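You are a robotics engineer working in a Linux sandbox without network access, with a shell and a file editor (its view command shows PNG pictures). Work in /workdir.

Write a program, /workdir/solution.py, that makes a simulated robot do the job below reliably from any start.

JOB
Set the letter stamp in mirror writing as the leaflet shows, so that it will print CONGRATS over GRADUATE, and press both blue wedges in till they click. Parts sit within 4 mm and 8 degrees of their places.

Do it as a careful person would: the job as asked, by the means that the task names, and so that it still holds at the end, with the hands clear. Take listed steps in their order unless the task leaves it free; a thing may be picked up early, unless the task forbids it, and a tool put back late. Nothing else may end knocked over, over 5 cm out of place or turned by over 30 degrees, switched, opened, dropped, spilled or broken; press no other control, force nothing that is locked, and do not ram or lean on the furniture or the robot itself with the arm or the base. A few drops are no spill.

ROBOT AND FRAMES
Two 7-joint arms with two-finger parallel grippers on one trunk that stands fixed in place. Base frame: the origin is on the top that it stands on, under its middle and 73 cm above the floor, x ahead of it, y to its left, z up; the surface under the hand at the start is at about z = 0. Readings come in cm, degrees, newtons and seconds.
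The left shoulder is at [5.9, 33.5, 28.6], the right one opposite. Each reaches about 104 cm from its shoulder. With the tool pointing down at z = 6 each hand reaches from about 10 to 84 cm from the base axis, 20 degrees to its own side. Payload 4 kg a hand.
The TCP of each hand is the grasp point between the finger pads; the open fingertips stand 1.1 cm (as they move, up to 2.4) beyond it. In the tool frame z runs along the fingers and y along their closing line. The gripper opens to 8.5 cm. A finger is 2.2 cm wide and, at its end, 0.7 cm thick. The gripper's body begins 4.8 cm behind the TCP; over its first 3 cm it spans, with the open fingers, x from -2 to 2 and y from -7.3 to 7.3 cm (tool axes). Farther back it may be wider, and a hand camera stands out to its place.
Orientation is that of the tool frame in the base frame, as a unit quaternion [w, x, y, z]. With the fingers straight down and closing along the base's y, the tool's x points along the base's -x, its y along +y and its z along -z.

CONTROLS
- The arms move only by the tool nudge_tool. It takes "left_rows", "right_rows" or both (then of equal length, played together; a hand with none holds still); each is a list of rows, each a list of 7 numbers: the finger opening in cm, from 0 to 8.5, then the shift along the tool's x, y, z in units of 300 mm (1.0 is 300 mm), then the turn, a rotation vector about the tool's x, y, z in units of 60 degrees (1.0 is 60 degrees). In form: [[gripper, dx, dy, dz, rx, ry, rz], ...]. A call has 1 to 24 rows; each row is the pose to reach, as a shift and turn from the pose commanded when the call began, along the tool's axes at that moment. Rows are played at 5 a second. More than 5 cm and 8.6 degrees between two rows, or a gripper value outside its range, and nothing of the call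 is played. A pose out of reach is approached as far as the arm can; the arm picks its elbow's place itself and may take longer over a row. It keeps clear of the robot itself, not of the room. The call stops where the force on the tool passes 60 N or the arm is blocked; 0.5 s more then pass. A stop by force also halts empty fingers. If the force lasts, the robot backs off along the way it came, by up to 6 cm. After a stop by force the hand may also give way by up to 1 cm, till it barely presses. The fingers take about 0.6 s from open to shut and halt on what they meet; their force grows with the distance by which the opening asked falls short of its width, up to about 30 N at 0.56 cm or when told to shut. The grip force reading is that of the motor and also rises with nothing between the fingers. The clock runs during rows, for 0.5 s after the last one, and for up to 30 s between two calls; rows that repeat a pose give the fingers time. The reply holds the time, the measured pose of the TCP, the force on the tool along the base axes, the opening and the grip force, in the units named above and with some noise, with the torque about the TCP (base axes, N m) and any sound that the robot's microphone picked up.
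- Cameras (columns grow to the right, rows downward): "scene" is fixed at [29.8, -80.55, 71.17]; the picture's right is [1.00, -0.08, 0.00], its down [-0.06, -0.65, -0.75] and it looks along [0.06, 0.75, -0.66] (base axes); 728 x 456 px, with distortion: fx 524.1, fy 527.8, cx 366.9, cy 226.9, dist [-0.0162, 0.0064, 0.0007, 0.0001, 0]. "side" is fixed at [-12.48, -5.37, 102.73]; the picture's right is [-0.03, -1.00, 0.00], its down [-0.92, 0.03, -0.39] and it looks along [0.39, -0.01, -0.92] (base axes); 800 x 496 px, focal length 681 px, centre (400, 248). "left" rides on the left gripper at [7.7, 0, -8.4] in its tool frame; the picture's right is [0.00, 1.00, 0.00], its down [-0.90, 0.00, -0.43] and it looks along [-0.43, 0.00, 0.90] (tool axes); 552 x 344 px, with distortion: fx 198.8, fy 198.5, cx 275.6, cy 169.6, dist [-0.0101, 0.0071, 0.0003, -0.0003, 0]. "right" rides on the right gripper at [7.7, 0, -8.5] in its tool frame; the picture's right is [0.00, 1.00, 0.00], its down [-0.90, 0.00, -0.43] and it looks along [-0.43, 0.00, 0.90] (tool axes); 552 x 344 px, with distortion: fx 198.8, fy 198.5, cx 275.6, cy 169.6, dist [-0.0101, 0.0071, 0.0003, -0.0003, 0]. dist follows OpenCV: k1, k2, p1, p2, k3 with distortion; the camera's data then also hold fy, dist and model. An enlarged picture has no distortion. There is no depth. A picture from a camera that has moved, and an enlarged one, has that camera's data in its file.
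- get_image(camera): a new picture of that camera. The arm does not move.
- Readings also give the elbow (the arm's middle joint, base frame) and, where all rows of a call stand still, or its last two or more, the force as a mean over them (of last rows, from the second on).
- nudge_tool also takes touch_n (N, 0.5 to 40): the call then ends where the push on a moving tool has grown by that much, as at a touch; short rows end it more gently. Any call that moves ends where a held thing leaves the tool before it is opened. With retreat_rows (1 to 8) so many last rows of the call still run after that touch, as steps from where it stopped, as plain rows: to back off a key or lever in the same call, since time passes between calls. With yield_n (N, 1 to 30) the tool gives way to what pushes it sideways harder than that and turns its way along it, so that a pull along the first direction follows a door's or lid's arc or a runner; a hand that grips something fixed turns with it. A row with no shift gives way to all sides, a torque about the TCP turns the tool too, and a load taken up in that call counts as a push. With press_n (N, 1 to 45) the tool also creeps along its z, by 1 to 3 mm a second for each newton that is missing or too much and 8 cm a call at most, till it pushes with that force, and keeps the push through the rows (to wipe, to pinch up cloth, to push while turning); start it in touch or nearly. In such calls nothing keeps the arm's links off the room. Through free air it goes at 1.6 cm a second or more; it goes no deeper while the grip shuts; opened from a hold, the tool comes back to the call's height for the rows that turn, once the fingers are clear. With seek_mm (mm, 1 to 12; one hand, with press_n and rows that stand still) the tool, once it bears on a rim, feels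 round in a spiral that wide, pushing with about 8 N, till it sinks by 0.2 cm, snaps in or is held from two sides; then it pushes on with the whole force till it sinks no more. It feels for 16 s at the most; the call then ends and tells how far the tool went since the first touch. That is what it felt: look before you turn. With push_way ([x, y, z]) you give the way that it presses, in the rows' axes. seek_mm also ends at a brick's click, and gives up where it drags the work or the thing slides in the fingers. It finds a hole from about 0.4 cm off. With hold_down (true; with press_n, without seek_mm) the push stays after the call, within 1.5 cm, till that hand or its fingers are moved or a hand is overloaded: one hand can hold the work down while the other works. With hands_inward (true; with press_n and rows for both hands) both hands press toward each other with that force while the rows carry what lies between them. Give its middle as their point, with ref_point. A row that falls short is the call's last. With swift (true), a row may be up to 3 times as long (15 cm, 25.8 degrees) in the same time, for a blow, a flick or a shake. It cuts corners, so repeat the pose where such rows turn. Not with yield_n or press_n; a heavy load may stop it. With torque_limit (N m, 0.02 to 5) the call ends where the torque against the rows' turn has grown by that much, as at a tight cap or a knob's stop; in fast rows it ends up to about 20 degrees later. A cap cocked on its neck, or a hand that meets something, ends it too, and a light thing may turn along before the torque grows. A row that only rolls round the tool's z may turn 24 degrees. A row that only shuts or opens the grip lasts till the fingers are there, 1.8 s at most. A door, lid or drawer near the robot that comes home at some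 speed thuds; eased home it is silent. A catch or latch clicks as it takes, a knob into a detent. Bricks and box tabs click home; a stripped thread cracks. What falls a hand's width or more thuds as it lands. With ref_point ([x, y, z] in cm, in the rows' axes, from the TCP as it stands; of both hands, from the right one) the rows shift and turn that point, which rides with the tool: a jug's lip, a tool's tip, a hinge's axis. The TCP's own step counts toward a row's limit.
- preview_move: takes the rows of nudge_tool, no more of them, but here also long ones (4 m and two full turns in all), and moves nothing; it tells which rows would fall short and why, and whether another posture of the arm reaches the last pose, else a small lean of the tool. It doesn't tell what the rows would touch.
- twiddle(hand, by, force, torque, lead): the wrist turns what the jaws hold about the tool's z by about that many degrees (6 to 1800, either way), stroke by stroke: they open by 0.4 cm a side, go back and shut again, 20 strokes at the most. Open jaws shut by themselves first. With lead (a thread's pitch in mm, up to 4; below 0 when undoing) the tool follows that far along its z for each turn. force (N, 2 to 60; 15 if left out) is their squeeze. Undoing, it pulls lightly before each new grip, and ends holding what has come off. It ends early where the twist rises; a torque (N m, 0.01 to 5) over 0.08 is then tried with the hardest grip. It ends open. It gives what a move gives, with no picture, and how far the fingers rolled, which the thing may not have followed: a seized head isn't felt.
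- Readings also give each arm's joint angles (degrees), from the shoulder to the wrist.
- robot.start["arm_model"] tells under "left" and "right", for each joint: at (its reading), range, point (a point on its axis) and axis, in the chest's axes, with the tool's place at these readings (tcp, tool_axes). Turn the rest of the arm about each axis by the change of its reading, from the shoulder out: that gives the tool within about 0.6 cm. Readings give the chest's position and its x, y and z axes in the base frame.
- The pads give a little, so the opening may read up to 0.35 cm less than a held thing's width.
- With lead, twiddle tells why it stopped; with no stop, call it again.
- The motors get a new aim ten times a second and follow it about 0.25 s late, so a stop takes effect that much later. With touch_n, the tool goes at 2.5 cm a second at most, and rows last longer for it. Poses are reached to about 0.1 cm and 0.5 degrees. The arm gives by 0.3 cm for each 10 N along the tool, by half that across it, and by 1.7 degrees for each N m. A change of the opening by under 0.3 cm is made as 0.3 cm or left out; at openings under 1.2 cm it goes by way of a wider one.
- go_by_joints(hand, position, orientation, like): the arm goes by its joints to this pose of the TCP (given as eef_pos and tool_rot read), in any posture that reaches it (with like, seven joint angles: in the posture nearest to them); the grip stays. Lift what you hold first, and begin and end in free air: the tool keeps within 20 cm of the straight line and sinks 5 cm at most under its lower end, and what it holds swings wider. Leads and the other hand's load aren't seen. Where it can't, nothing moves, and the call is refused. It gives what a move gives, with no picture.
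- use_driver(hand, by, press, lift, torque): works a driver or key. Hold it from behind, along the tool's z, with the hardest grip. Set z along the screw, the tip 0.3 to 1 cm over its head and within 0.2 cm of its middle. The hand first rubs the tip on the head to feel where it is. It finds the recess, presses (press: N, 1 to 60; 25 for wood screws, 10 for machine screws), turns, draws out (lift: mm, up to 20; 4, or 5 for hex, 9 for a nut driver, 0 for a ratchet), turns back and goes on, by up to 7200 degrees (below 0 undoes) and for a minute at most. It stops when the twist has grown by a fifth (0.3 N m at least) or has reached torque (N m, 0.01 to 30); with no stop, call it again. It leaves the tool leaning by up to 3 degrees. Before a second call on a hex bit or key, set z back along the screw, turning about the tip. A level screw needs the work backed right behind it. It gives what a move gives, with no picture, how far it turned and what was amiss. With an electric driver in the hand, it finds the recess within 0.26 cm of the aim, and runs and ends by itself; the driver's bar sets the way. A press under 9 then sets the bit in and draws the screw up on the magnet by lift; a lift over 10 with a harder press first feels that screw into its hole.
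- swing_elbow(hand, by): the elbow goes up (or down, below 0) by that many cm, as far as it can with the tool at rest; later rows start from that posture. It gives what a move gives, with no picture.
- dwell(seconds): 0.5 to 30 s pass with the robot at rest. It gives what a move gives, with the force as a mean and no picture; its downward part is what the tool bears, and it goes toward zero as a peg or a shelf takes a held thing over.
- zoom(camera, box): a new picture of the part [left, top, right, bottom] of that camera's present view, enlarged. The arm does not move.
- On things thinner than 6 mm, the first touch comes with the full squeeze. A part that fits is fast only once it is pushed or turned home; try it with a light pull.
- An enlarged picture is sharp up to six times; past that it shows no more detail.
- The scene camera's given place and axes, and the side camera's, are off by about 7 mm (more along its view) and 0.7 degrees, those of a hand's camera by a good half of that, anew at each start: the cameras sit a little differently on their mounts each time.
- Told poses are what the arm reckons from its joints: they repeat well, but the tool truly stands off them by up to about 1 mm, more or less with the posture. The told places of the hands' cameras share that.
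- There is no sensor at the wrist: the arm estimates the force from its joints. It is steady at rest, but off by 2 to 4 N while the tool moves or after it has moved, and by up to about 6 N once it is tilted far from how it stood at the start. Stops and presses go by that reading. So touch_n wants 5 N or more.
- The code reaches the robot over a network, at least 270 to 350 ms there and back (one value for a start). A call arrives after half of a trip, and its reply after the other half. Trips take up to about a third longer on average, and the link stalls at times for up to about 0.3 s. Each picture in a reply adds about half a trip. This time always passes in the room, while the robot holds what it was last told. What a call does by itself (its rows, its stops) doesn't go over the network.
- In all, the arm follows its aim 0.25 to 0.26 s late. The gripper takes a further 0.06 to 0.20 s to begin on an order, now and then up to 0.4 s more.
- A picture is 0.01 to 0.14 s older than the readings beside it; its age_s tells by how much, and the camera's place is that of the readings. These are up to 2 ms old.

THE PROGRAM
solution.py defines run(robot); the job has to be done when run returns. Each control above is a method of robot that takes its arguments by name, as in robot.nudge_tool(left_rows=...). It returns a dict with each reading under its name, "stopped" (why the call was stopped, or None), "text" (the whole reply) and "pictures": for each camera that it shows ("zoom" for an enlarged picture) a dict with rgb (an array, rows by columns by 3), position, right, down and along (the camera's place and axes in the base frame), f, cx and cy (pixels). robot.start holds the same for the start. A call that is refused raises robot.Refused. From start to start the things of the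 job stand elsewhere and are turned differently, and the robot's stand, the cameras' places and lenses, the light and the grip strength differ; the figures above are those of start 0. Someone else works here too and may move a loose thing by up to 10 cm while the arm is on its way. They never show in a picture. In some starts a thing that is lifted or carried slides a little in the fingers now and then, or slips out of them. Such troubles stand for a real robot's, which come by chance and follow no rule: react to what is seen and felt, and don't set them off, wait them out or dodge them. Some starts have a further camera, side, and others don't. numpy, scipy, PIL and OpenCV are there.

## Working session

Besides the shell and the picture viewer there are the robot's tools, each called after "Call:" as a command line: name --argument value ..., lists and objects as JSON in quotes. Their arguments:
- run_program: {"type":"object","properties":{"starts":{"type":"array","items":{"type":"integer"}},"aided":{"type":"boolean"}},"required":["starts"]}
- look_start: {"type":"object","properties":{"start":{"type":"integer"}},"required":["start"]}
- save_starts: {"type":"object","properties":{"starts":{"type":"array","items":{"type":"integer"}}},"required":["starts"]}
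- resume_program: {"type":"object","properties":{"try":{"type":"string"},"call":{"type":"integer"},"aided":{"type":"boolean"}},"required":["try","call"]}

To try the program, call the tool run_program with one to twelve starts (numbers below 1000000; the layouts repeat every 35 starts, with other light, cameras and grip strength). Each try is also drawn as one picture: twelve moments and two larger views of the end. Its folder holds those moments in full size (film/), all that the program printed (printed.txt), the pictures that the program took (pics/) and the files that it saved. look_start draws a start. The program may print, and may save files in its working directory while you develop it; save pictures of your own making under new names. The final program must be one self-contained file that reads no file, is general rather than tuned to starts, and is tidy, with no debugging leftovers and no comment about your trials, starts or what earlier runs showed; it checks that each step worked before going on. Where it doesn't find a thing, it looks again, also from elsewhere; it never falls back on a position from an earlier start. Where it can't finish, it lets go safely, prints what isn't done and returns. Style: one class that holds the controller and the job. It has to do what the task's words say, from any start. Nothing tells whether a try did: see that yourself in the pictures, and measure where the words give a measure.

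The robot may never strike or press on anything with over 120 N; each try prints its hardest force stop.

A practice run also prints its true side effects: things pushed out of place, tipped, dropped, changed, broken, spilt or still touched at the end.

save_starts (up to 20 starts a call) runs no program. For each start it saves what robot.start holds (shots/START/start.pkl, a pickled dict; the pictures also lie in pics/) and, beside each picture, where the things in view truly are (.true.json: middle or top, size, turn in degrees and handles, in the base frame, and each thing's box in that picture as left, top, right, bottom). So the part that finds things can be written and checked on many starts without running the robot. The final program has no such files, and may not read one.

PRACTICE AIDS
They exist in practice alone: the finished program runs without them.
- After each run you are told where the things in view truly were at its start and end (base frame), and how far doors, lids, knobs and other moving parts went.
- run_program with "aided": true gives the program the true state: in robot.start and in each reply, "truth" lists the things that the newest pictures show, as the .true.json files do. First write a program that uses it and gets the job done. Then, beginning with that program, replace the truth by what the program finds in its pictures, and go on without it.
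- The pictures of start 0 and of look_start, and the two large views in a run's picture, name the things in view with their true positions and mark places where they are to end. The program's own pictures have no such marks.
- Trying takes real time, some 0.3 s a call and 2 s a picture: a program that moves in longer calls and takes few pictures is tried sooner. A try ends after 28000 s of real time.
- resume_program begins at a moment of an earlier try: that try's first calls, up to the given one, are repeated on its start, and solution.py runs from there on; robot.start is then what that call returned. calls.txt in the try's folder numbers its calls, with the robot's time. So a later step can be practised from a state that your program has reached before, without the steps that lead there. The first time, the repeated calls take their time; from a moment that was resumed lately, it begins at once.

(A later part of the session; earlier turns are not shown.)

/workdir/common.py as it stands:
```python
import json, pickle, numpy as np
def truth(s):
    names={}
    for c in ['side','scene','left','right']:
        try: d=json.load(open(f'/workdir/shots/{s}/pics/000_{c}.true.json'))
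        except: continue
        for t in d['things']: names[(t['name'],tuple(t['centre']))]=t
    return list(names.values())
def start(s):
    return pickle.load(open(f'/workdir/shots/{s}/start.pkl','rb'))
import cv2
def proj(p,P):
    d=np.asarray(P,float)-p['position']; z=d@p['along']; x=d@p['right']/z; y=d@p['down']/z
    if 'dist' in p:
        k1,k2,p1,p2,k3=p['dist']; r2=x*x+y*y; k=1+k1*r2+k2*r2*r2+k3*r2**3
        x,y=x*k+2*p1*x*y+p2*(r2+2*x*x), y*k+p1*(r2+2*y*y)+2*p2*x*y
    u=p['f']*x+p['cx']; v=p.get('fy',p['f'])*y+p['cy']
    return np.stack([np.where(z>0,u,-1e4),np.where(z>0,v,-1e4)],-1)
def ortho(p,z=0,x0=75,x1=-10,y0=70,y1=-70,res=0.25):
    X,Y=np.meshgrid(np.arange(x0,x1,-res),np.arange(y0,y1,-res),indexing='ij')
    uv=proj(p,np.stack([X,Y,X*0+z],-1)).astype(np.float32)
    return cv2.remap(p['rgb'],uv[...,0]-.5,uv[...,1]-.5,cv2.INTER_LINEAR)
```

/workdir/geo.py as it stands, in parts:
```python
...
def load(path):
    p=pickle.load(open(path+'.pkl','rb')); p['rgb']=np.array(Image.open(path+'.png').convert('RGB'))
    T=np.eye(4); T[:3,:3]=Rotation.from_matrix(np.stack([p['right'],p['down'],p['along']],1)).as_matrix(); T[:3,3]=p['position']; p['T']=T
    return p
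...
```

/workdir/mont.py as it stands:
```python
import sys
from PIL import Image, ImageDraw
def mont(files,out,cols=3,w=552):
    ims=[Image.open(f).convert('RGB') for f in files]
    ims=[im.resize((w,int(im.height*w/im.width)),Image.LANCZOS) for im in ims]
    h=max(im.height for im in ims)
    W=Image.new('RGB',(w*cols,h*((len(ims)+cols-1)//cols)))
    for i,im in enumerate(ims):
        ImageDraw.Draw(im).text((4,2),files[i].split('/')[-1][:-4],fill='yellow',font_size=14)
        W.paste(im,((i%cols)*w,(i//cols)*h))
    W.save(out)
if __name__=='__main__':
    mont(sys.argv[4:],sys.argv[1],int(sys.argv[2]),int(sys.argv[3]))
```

View /workdir/v/a.png

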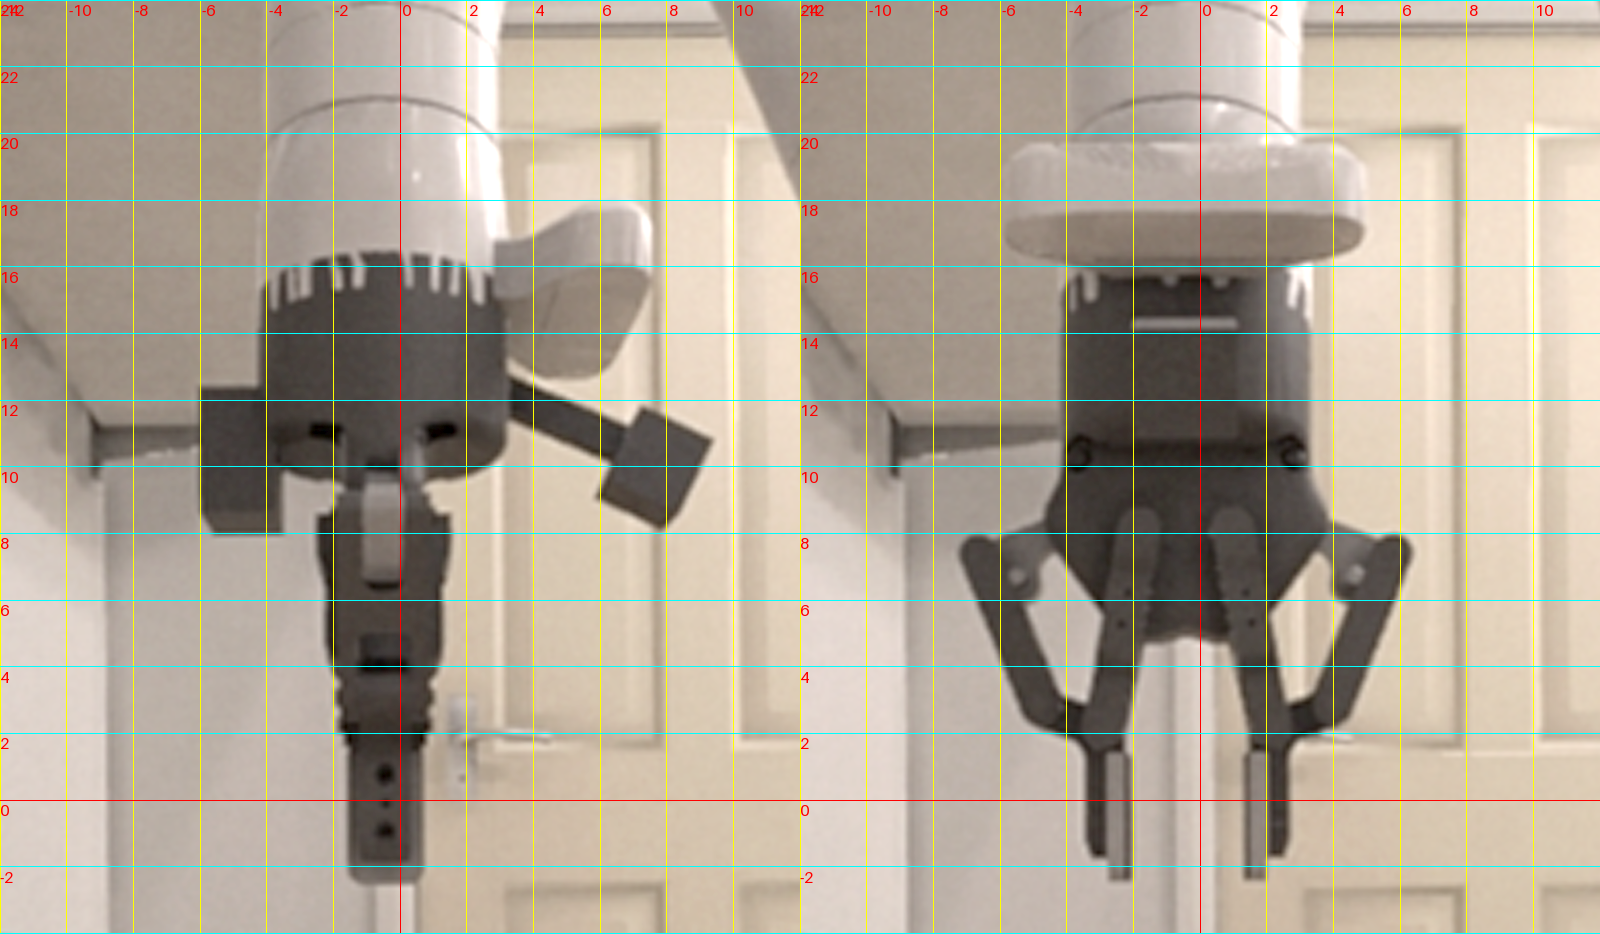

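```bash
cd /workdir; cat > col0.py <<'E'
from geo import *
rows=[]
for s in (1,5,11,20,24,26):
    r=[]
    for n in ('left1','right1'):
        v=load(f'runs/008_start{s}/{n}'); im=cv2.GaussianBlur(v['rgb'].astype(np.float32),(0,0),0.8); L=np.log(im+6)
        a=L[...,0]-L[...,1]; b=L[...,2]-L[...,1]
        ok=(im[...,1]>60)&(im[...,1]<235)
        g=ok&(abs(a-b)<.25)
        w=np.median(a[g]),np.median(b[g])
        for k in range(3):
            g=ok&(np.hypot(a-w[0],b-w[1])<.1); w=np.median(a[g]),np.median(b[g])
        print(s,n,np.round(w,3))
        a-=w[0]; b-=w[1]
        r.append(cv2.applyColorMap(np.clip((a-b+.2)*255/.9,0,255).astype(np.uint8),cv2.COLORMAP_TURBO)[...,::-1])
        r.append(cv2.applyColorMap(np.clip(((a+b)/2+.15)*255/.4,0,255).astype(np.uint8),cv2.COLORMAP_TURBO)[...,::-1])
    rows.append(np.hstack(r))
Image.fromarray(np.vstack(rows)).resize((1840,1735)).save('v/a.png')
E
python3 col0.py; sed -n 1,60p ba0.py
```

```text
1 left1 [ 0.015 -0.059]
1 right1 [ 0.05  -0.087]
5 left1 [-0.007  0.001]
5 right1 [ 0.012 -0.026]
11 left1 [-0.004 -0.035]
11 right1 [ 0.097 -0.081]
20 left1 [ 0.036 -0.097]
20 right1 [ 0.043 -0.085]
24 left1 [-0.025 -0.028]
24 right1 [-0.013 -0.027]
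26 left1 [ 0.041 -0.079]
26 right1 [ 0.056 -0.069]
from geo import *
V=[load(f'runs/006_start0/h{i}') for i in range(13)]
for v in V: v['g']=cv2.GaussianBlur(v['rgb'].astype(np.float32).mean(2),(0,0),0.7)
def model(d):
    xl,xr,y1,y2,X,Y=d; E=[]
    for s in (1,-1):
        E+=[seg((-7.7,s*y1,0),(7.7,s*y1,0),(0,s,0)),seg((-7.7,s*y2,0),(7.7,s*y2,0),(0,-s,0)),seg((-xl,s*1.1,0),(-xl,s*3.3,0),(1,0,0)),seg((xr,s*1.1,0),(xr,s*3.3,0),(-1,0,0))]
        E+=[seg((-8.8,s*Y,0),(8.8,s*Y,0),(0,s,0)),seg((s*X,-3.8,0),(s*X,3.8,0),(s,0,0))]
    return np.vstack(E)
H0=frame((34.7,3.5,1.9),(0,0,-90.6))
x=np.r_[np.zeros(12),8,8,1,3.4,9.8,4.8,np.zeros(6*len(V))]
def unpack(x): return step(x[:6]),H0@step(x[6:12]),model(x[12:18])
def world(H,E): return np.hstack([apply(H,E[:,:3]),E[:,3:6]@H[:3,:3].T,E[:,6:]@H[:3,:3].T])
for reach in (14,8,4,2,2):
    D,H,E=unpack(x); obs=[]
    for i,v in enumerate(V):
        q,n,w=find_edges(v,v['T']@step(x[18+6*i:24+6*i])@D,v['g'],world(H,E),reach); obs.append((q,n,w>8))
    def res(x):
        D,H,E=unpack(x); P=apply(H,E[:,:3])
        return np.concatenate([np.sum((pix(v,v['T']@step(x[18+6*i:24+6*i])@D,P[m])-q[m])*n[m],1) for i,(v,(q,n,m)) in enumerate(zip(V,obs))]+[(x[18:].reshape(-1,6)/[.02,.02,.02,.05,.05,.05]).ravel()*1.0])
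    r=least_squares(res,x,loss='soft_l1',f_scale=0.5); x=r.x
    print(reach,np.median(np.abs(r.fun)),np.round(x[:18],3))
print(np.round(x[18:].reshape(-1,6),3))
D,H,E=unpack(x); pickle.dump((D,H),open('cal0.pkl','wb')); print(H)
v=V[0]; p,R=v['tool']['left']; Tt=np.eye(4); Tt[:3,:3]=R; Tt[:3,3]=p
print(np.round(inv(Tt)@v['T'],4)); print(np.round(inv(Tt)@v['T']@D,4))
```

View /workdir/v/a.png

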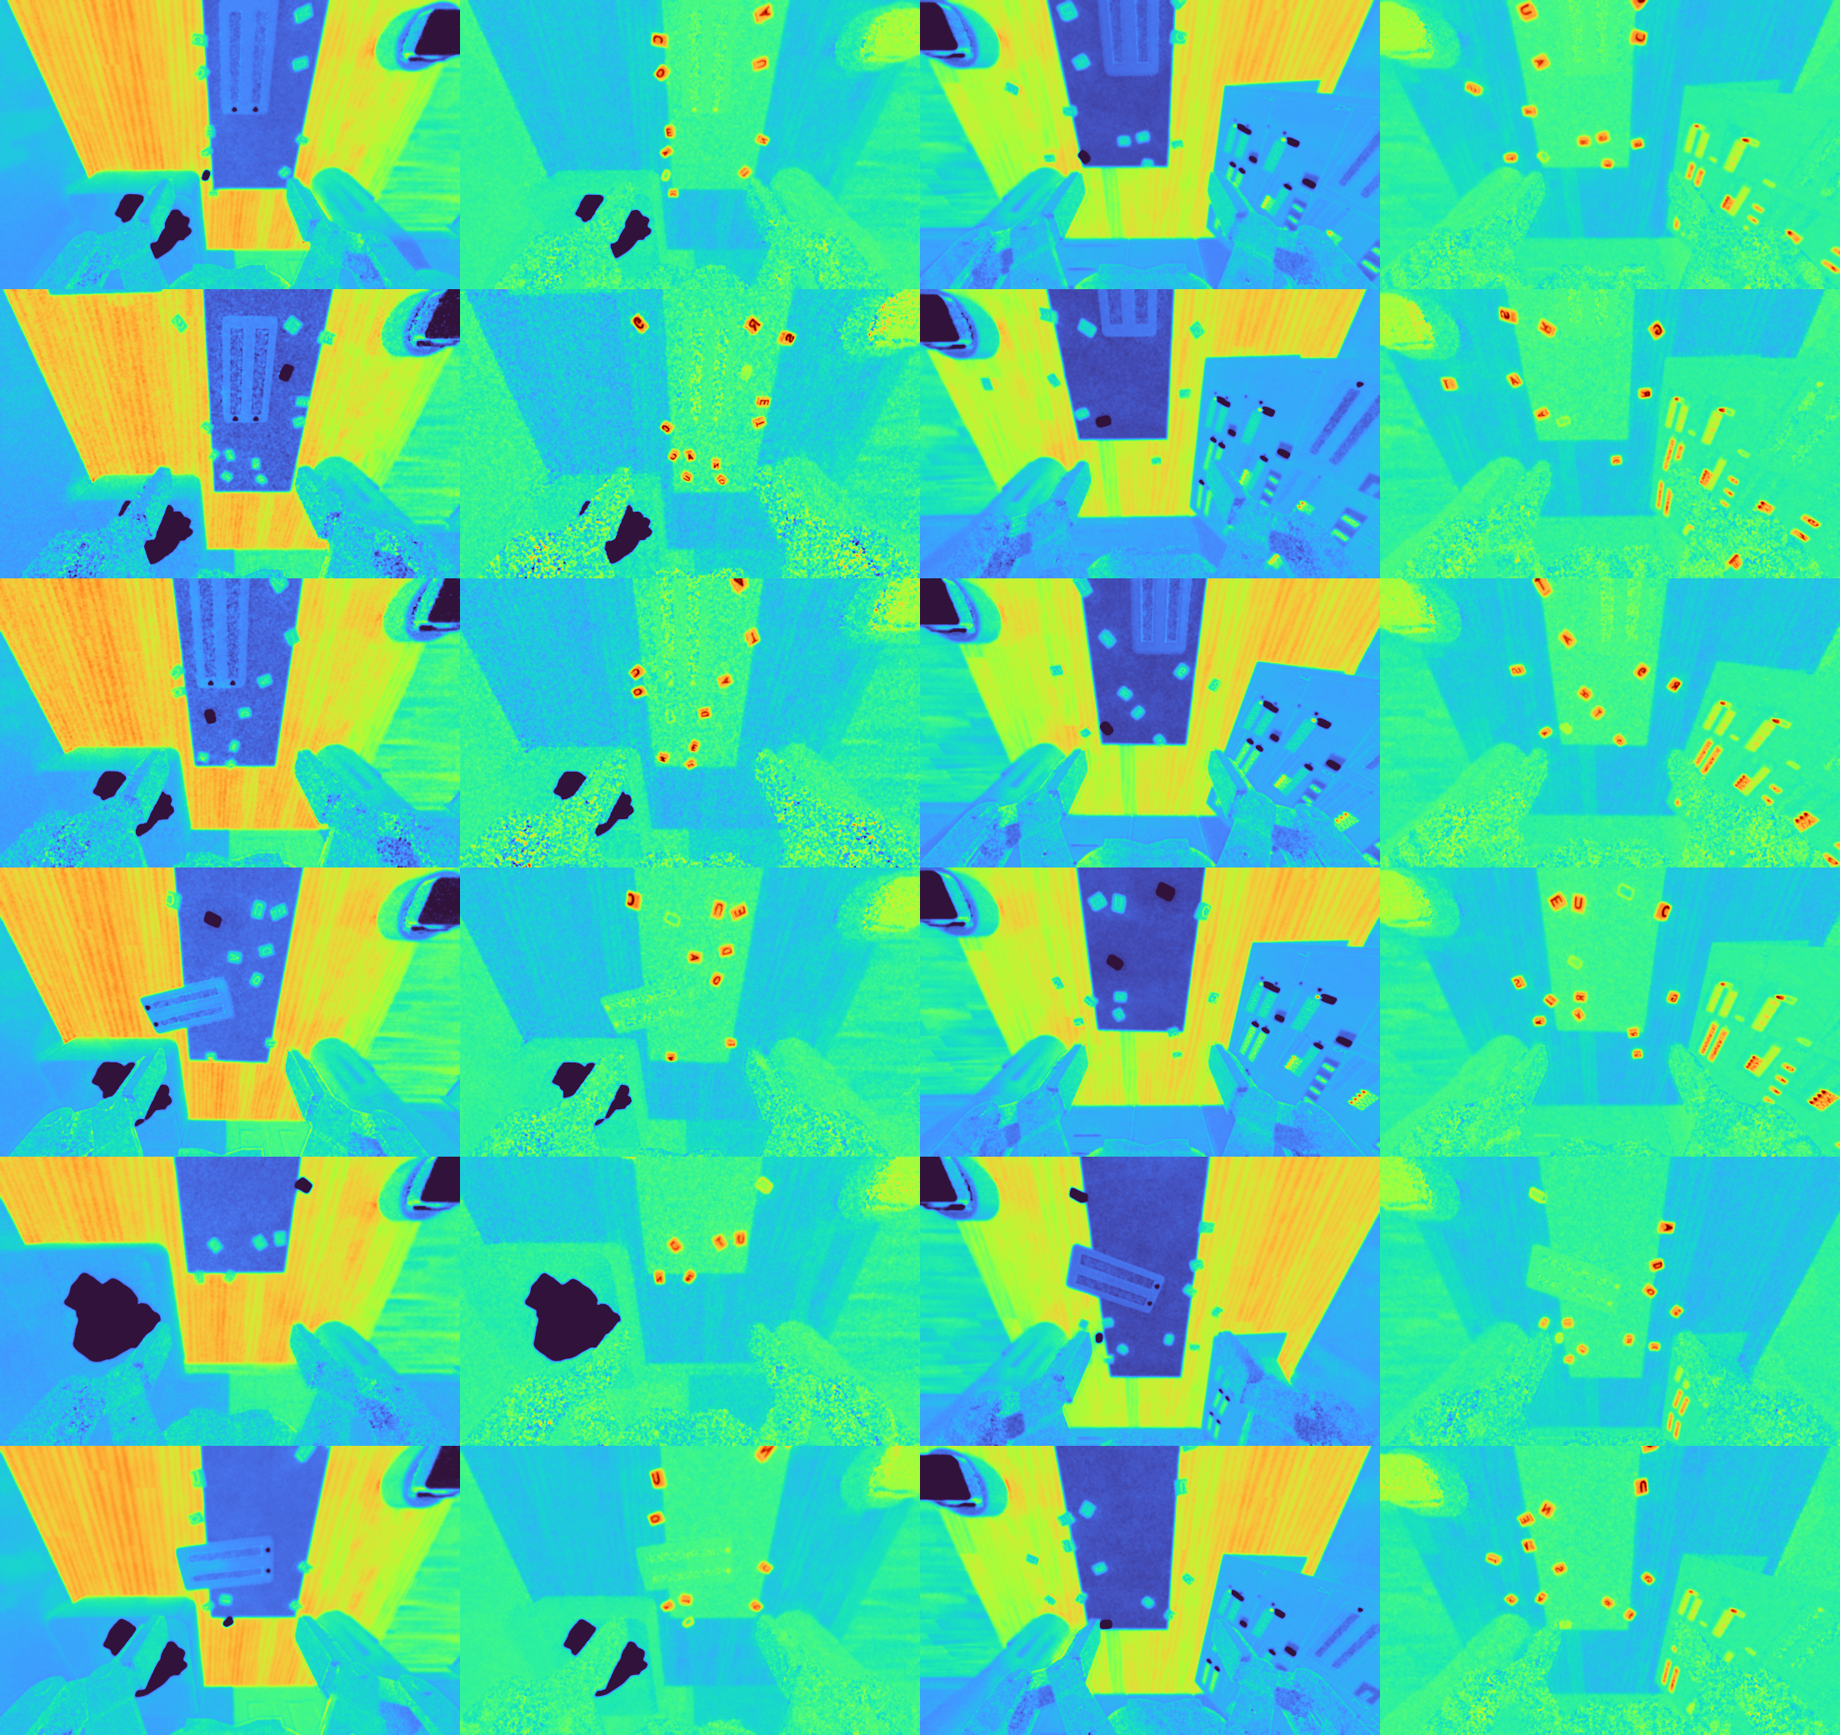

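```bash
cd /workdir; python3 -c "
from geo import *
v=load('runs/008_start11/left1_1'); print({k:x for k,x in v.items() if k not in('rgb','T')})
import common; s=common.start(11); print({k:x for k,x in s.items() if k not in('pictures','arm_model','text')}); print(s['arm_model']['left'])
"; python3 mont.py v/a.png 4 480 runs/006_start0/e?.png runs/006_start0/w?.png runs/007_start0/g?.png; cat ba1w2.py | head -40; tail -5 runs/008_start11/calls.txt
```

```text
from geo import *
D,H=pickle.load(open('cal0.pkl','rb'))
def run(names,verts,d0,P0,chan,out):
    V=[load('runs/006_start0/'+n) for n in names]
    for v in V: v['g']=cv2.GaussianBlur(chan(v['rgb'].astype(np.float32)),(0,0),0.8); v['T']=v['T']@D
    nd=len(d0); x=np.r_[np.zeros(4),d0,np.zeros(3*len(V))]
    def un(x,i): return frame(x[4+nd+3*i:7+nd+3*i])@P0@frame(x[:3],(0,0,x[3]))
    for reach in (40,25,14,8,4,2,2):
        obs=[]
        for i,v in enumerate(V):
            P=un(x,i); vs,r=verts(x[4:4+nd]); S=silhouette(vs,r,apply(inv(P),v['T'][:3,3]))
            q,n,w=find_edges(v,v['T'],v['g'],world(P,sil_pts(vs,r,S)),reach); obs.append((S,q,n,w>2))
        def res(x):
            vs,r=verts(x[4:4+nd])
            return np.concatenate([np.sum((pix(v,v['T'],apply(un(x,i),sil_pts(vs,r,S)[m,:3]))-q[m])*n[m],1) for i,(v,(S,q,n,m)) in enumerate(zip(V,obs))]+[x[4+nd:]/0.02,(x[4:4+nd]-d0)*(100 if reach>20 else 1),[(x[3+nd]-d0[-1])*2000]])
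        r=least_squares(res,x,loss='soft_l1',f_scale=0.5); x=r.x
        print(reach,np.round(np.median(np.abs(r.fun)),2),np.round(x[:4+nd],3))
    ims=[]
    for i,v in enumerate(V):
        im=v['rgb'].copy(); vs,r=verts(x[4:4+nd])
        for u in pix(v,v['T'],apply(un(x,i),sil_pts(vs,r,obs[i][0])[:,:3])): cv2.circle(im,(int(u[0]),int(u[1])),1,(0,255,0),-1)
        ims.append(im)
    print(np.round(x[4+nd:].reshape(-1,3),2))
    return ims
def box(d):
    w,l,h,r=d; return np.array([[a*(w/2-r),b*(l/2-r),z] for a in(1,-1) for b in (1,-1) for z in (r,h-r)]),r
def wedge(d):
    w,l,h,c,f,w2,l2,l3,r=d; return np.array([[a*x,b*(y/2-r),z] for a in(1,-1) for b in (1,-1) for x,y,z in ((w/2-r,l,h-r),(w2/2-r,l2,c),(f/2-r,l3,r))]),r
a=[] and run(['t_e','e0','e3','e4','e2'],box,[1.8,2.4,1.45,.05],frame((35.6,18.9,.35),(0,0,-42)),lambda c:(c[...,0]+c[...,2])/2-c[...,1]+0.15*c[...,0],'e')
b=run(['t_w','w0','w1','w2','w3','w4'],wedge,[1.4,2.4,1.4,.5,.9,1.4,2.4,2.4,.03],frame((30.07,23.73,.35),(0,0,-25)),lambda c:(c[...,2]-c[...,0])/(c.mean(2)+60)*150,'w')
ims=(a+b+b)[:12]
Image.fromarray(np.concatenate([np.concatenate(ims[i:i+3],1) for i in range(0,12,3)],0)).save('v/m.png')
36 56.0 s nudge_tool
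37 56.3 s zoom
38 56.9 s preview_move
39 57.2 s preview_move
40 57.7 s preview_moveTraceback (most recent call last):
  File "<string>", line 3, in <module>
    v=load('runs/008_start11/left1_1'); print({k:x for k,x in v.items() if k not in('rgb','T')})
  File "/workdir/geo.py", line 12, in load
    p=pickle.load(open(path+'.pkl','rb')); p['rgb']=np.array(Image.open(path+'.png').convert('RGB'))
                  ~~~~^^^^^^^^^^^^^^^^^^
FileNotFoundError: [Errno 2] No such file or directory: 'runs/008_start11/left1_1.pkl'
```

View /workdir/v/a.png

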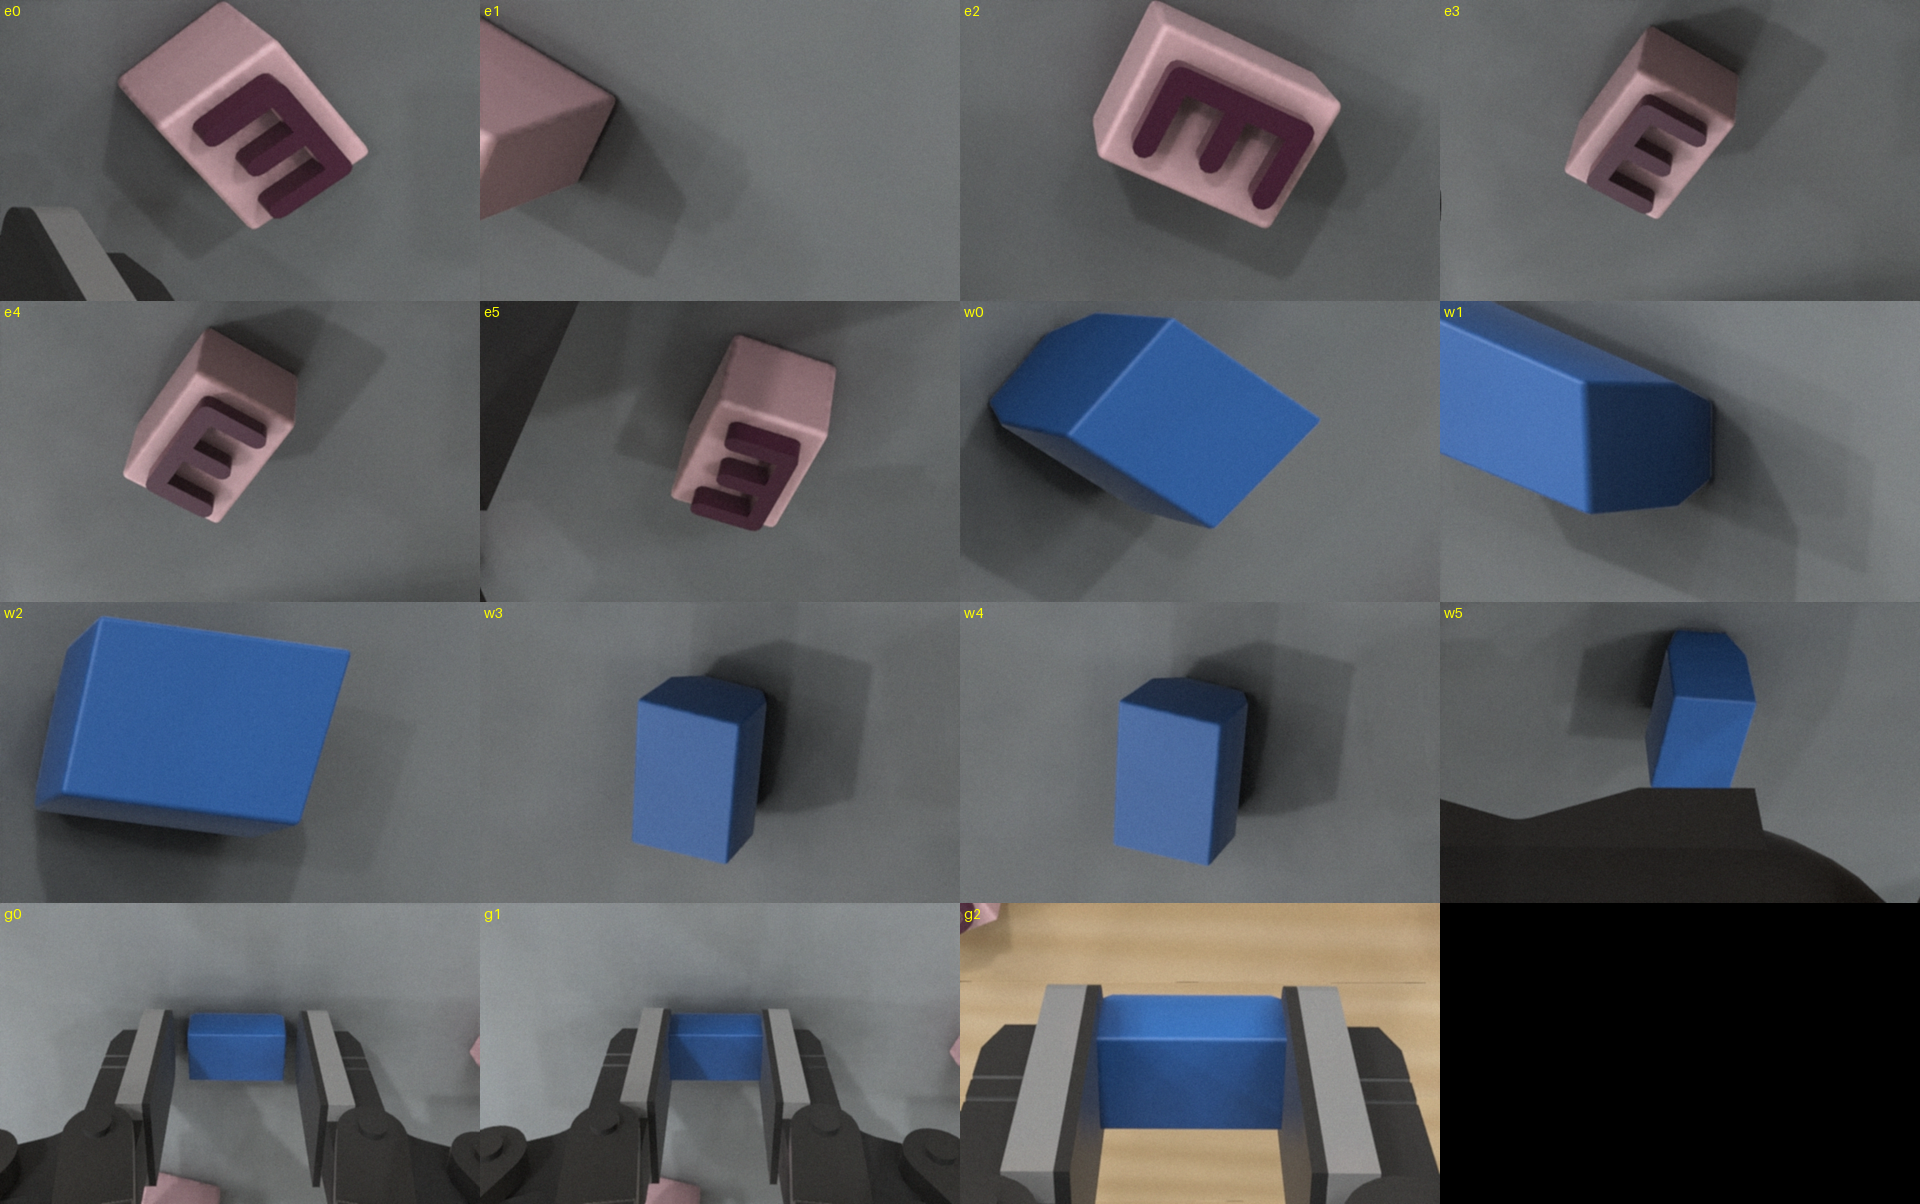

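```bash
cd /workdir; python3 -c "
from geo import *
v=load('runs/008_start11/left1'); print({k:x for k,x in v.items() if k not in('rgb','T','tools')})
import common; s=common.start(11); print({k:x for k,x in s.items() if k not in('pictures','arm_model','text')}); print(s['arm_model']['left'])
"; python3 ba1w2.py
```

```text
{'position': array([32.96,  4.33, 36.44]), 'right': array([-1.    ,  0.0029, -0.0034]), 'down': array([0.0012, 0.9019, 0.4319]), 'along': array([ 0.0044,  0.4319, -0.9019]), 'f': 199.3, 'cx': 275.3, 'cy': 171.0, 'age_s': 0.032, 'hand': 'left', 'mount': array([[-6.06565096e-04, -9.02438235e-01, -4.30818831e-01,
         7.67000000e+00],
       [ 9.99998343e-01, -1.28695267e-03,  1.28785273e-03,
         2.00000000e-02],
       [-1.71665098e-03, -4.30817335e-01,  9.02437520e-01,
        -8.47000000e+00],
       [ 0.00000000e+00,  0.00000000e+00,  0.00000000e+00,
         1.00000000e+00]]), 'opening': 8.52}
{'stopped': None, 'clock': 0.0, 'left_eef_pos': [49.23, 23.08, 25.15], 'left_tool_rot': [0.0, 0.0, 1.0, 0.0], 'left_wrist_force': [0.0, 0.0, 0.0], 'left_wrist_torque': [0.0, 0.0, 0.0], 'left_grip_width': 8.52, 'left_grip_force': 0.0, 'left_joint angles': [-9.8, 24.8, -33.2, 89.9, 14.2, 69.5, 154.0], 'left_elbow': [23.0, 36.6, 66.9], 'right_eef_pos': [36.33, -10.06, 34.5], 'right_tool_rot': [0.0, 0.002, 1.0, 0.001], 'right_wrist_force': [0.0, 0.0, 0.0], 'right_wrist_torque': [0.0, 0.0, 0.0], 'right_grip_width': 8.52, 'right_grip_force': 0.1, 'right_joint angles': [21.1, 10.5, -19.3, 88.5, 3.4, 81.6, 139.2], 'right_elbow': [13.2, -30.82, 70.0], 'chest position': [0.01, 0.01, 28.58], 'chest axes': [[1.0, 0.0, 0.0], [0.0, 1.0, 0.0], [0.0, 0.0, 1.0]]}
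{'at': [-9.78, 24.78, -33.17, 89.9, 14.18, 69.52, 154.02], 'range': [[-175.0, 175.0], [-126.0, 126.0], [-175.0, 175.0], [2.0, 145.0], [-175.0, 175.0], [-117.0, 117.0], [-175.0, 175.0]], 'point': [[6.0, 33.0, -12.83], [5.91, 33.53, 0.0], [14.49, 35.66, 19.1], [22.96, 36.57, 38.35], [40.3, 27.45, 31.22], [49.22, 23.09, 27.52], [49.22, 23.07, 10.77]], 'axis': [[0.0, 0.0, -1.0], [-0.1699, 0.9855, 0.0], [0.4131, 0.0712, 0.9079], [0.3473, 0.9093, -0.2293], [0.8426, -0.41, -0.3493], [0.4376, 0.8992, 0.0001], [0.0006, -0.0001, -1.0]], 'slides': [False, False, False, False, False, False, False], 'tcp': [49.23, 23.07, -3.43], 'tool_axes': [[-1.0, -0.0006, -0.0006], [-0.0006, 1.0, -0.0001], [0.0006, -0.0001, -1.0]]}
40 0.74 [-0.022  0.031  0.003 -0.694  1.395  2.408  1.4    0.433  0.899  1.139
  2.515  2.176  0.03 ]
25 0.65 [-0.017  0.006  0.067 -0.821  1.394  2.412  1.311  0.498  0.968  1.126
  2.504  2.279  0.03 ]
14 0.71 [-0.019  0.029  0.017 -0.664  1.398  2.413  1.385  0.655  0.956  1.172
  2.518  2.187  0.03 ]
8 0.75 [-0.018  0.045  0.015 -0.239  1.37   2.385  1.479  0.632  0.976  1.237
  2.489  2.083  0.03 ]
4 0.55 [-1.700e-02  4.000e-02  1.000e-03 -5.560e-01  1.374e+00  2.387e+00
  1.446e+00  6.350e-01  1.005e+00  1.232e+00  2.501e+00  2.099e+00
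  3.000e-02]
2 0.56 [-0.009  0.028 -0.032 -0.608  1.381  2.393  1.428  0.64   1.027  1.231
  2.513  2.125  0.03 ]
2 0.5 [-0.012  0.028 -0.004 -0.56   1.378  2.388  1.449  0.602  1.001  1.256
  2.494  2.099  0.03 ]
[[-0.01 -0.04  0.01]
 [-0.01  0.01 -0.05]
 [ 0.01 -0.03 -0.01]
 [-0.03  0.04 -0.09]
 [ 0.06 -0.    0.04]
 [ 0.07  0.01  0.03]]
```

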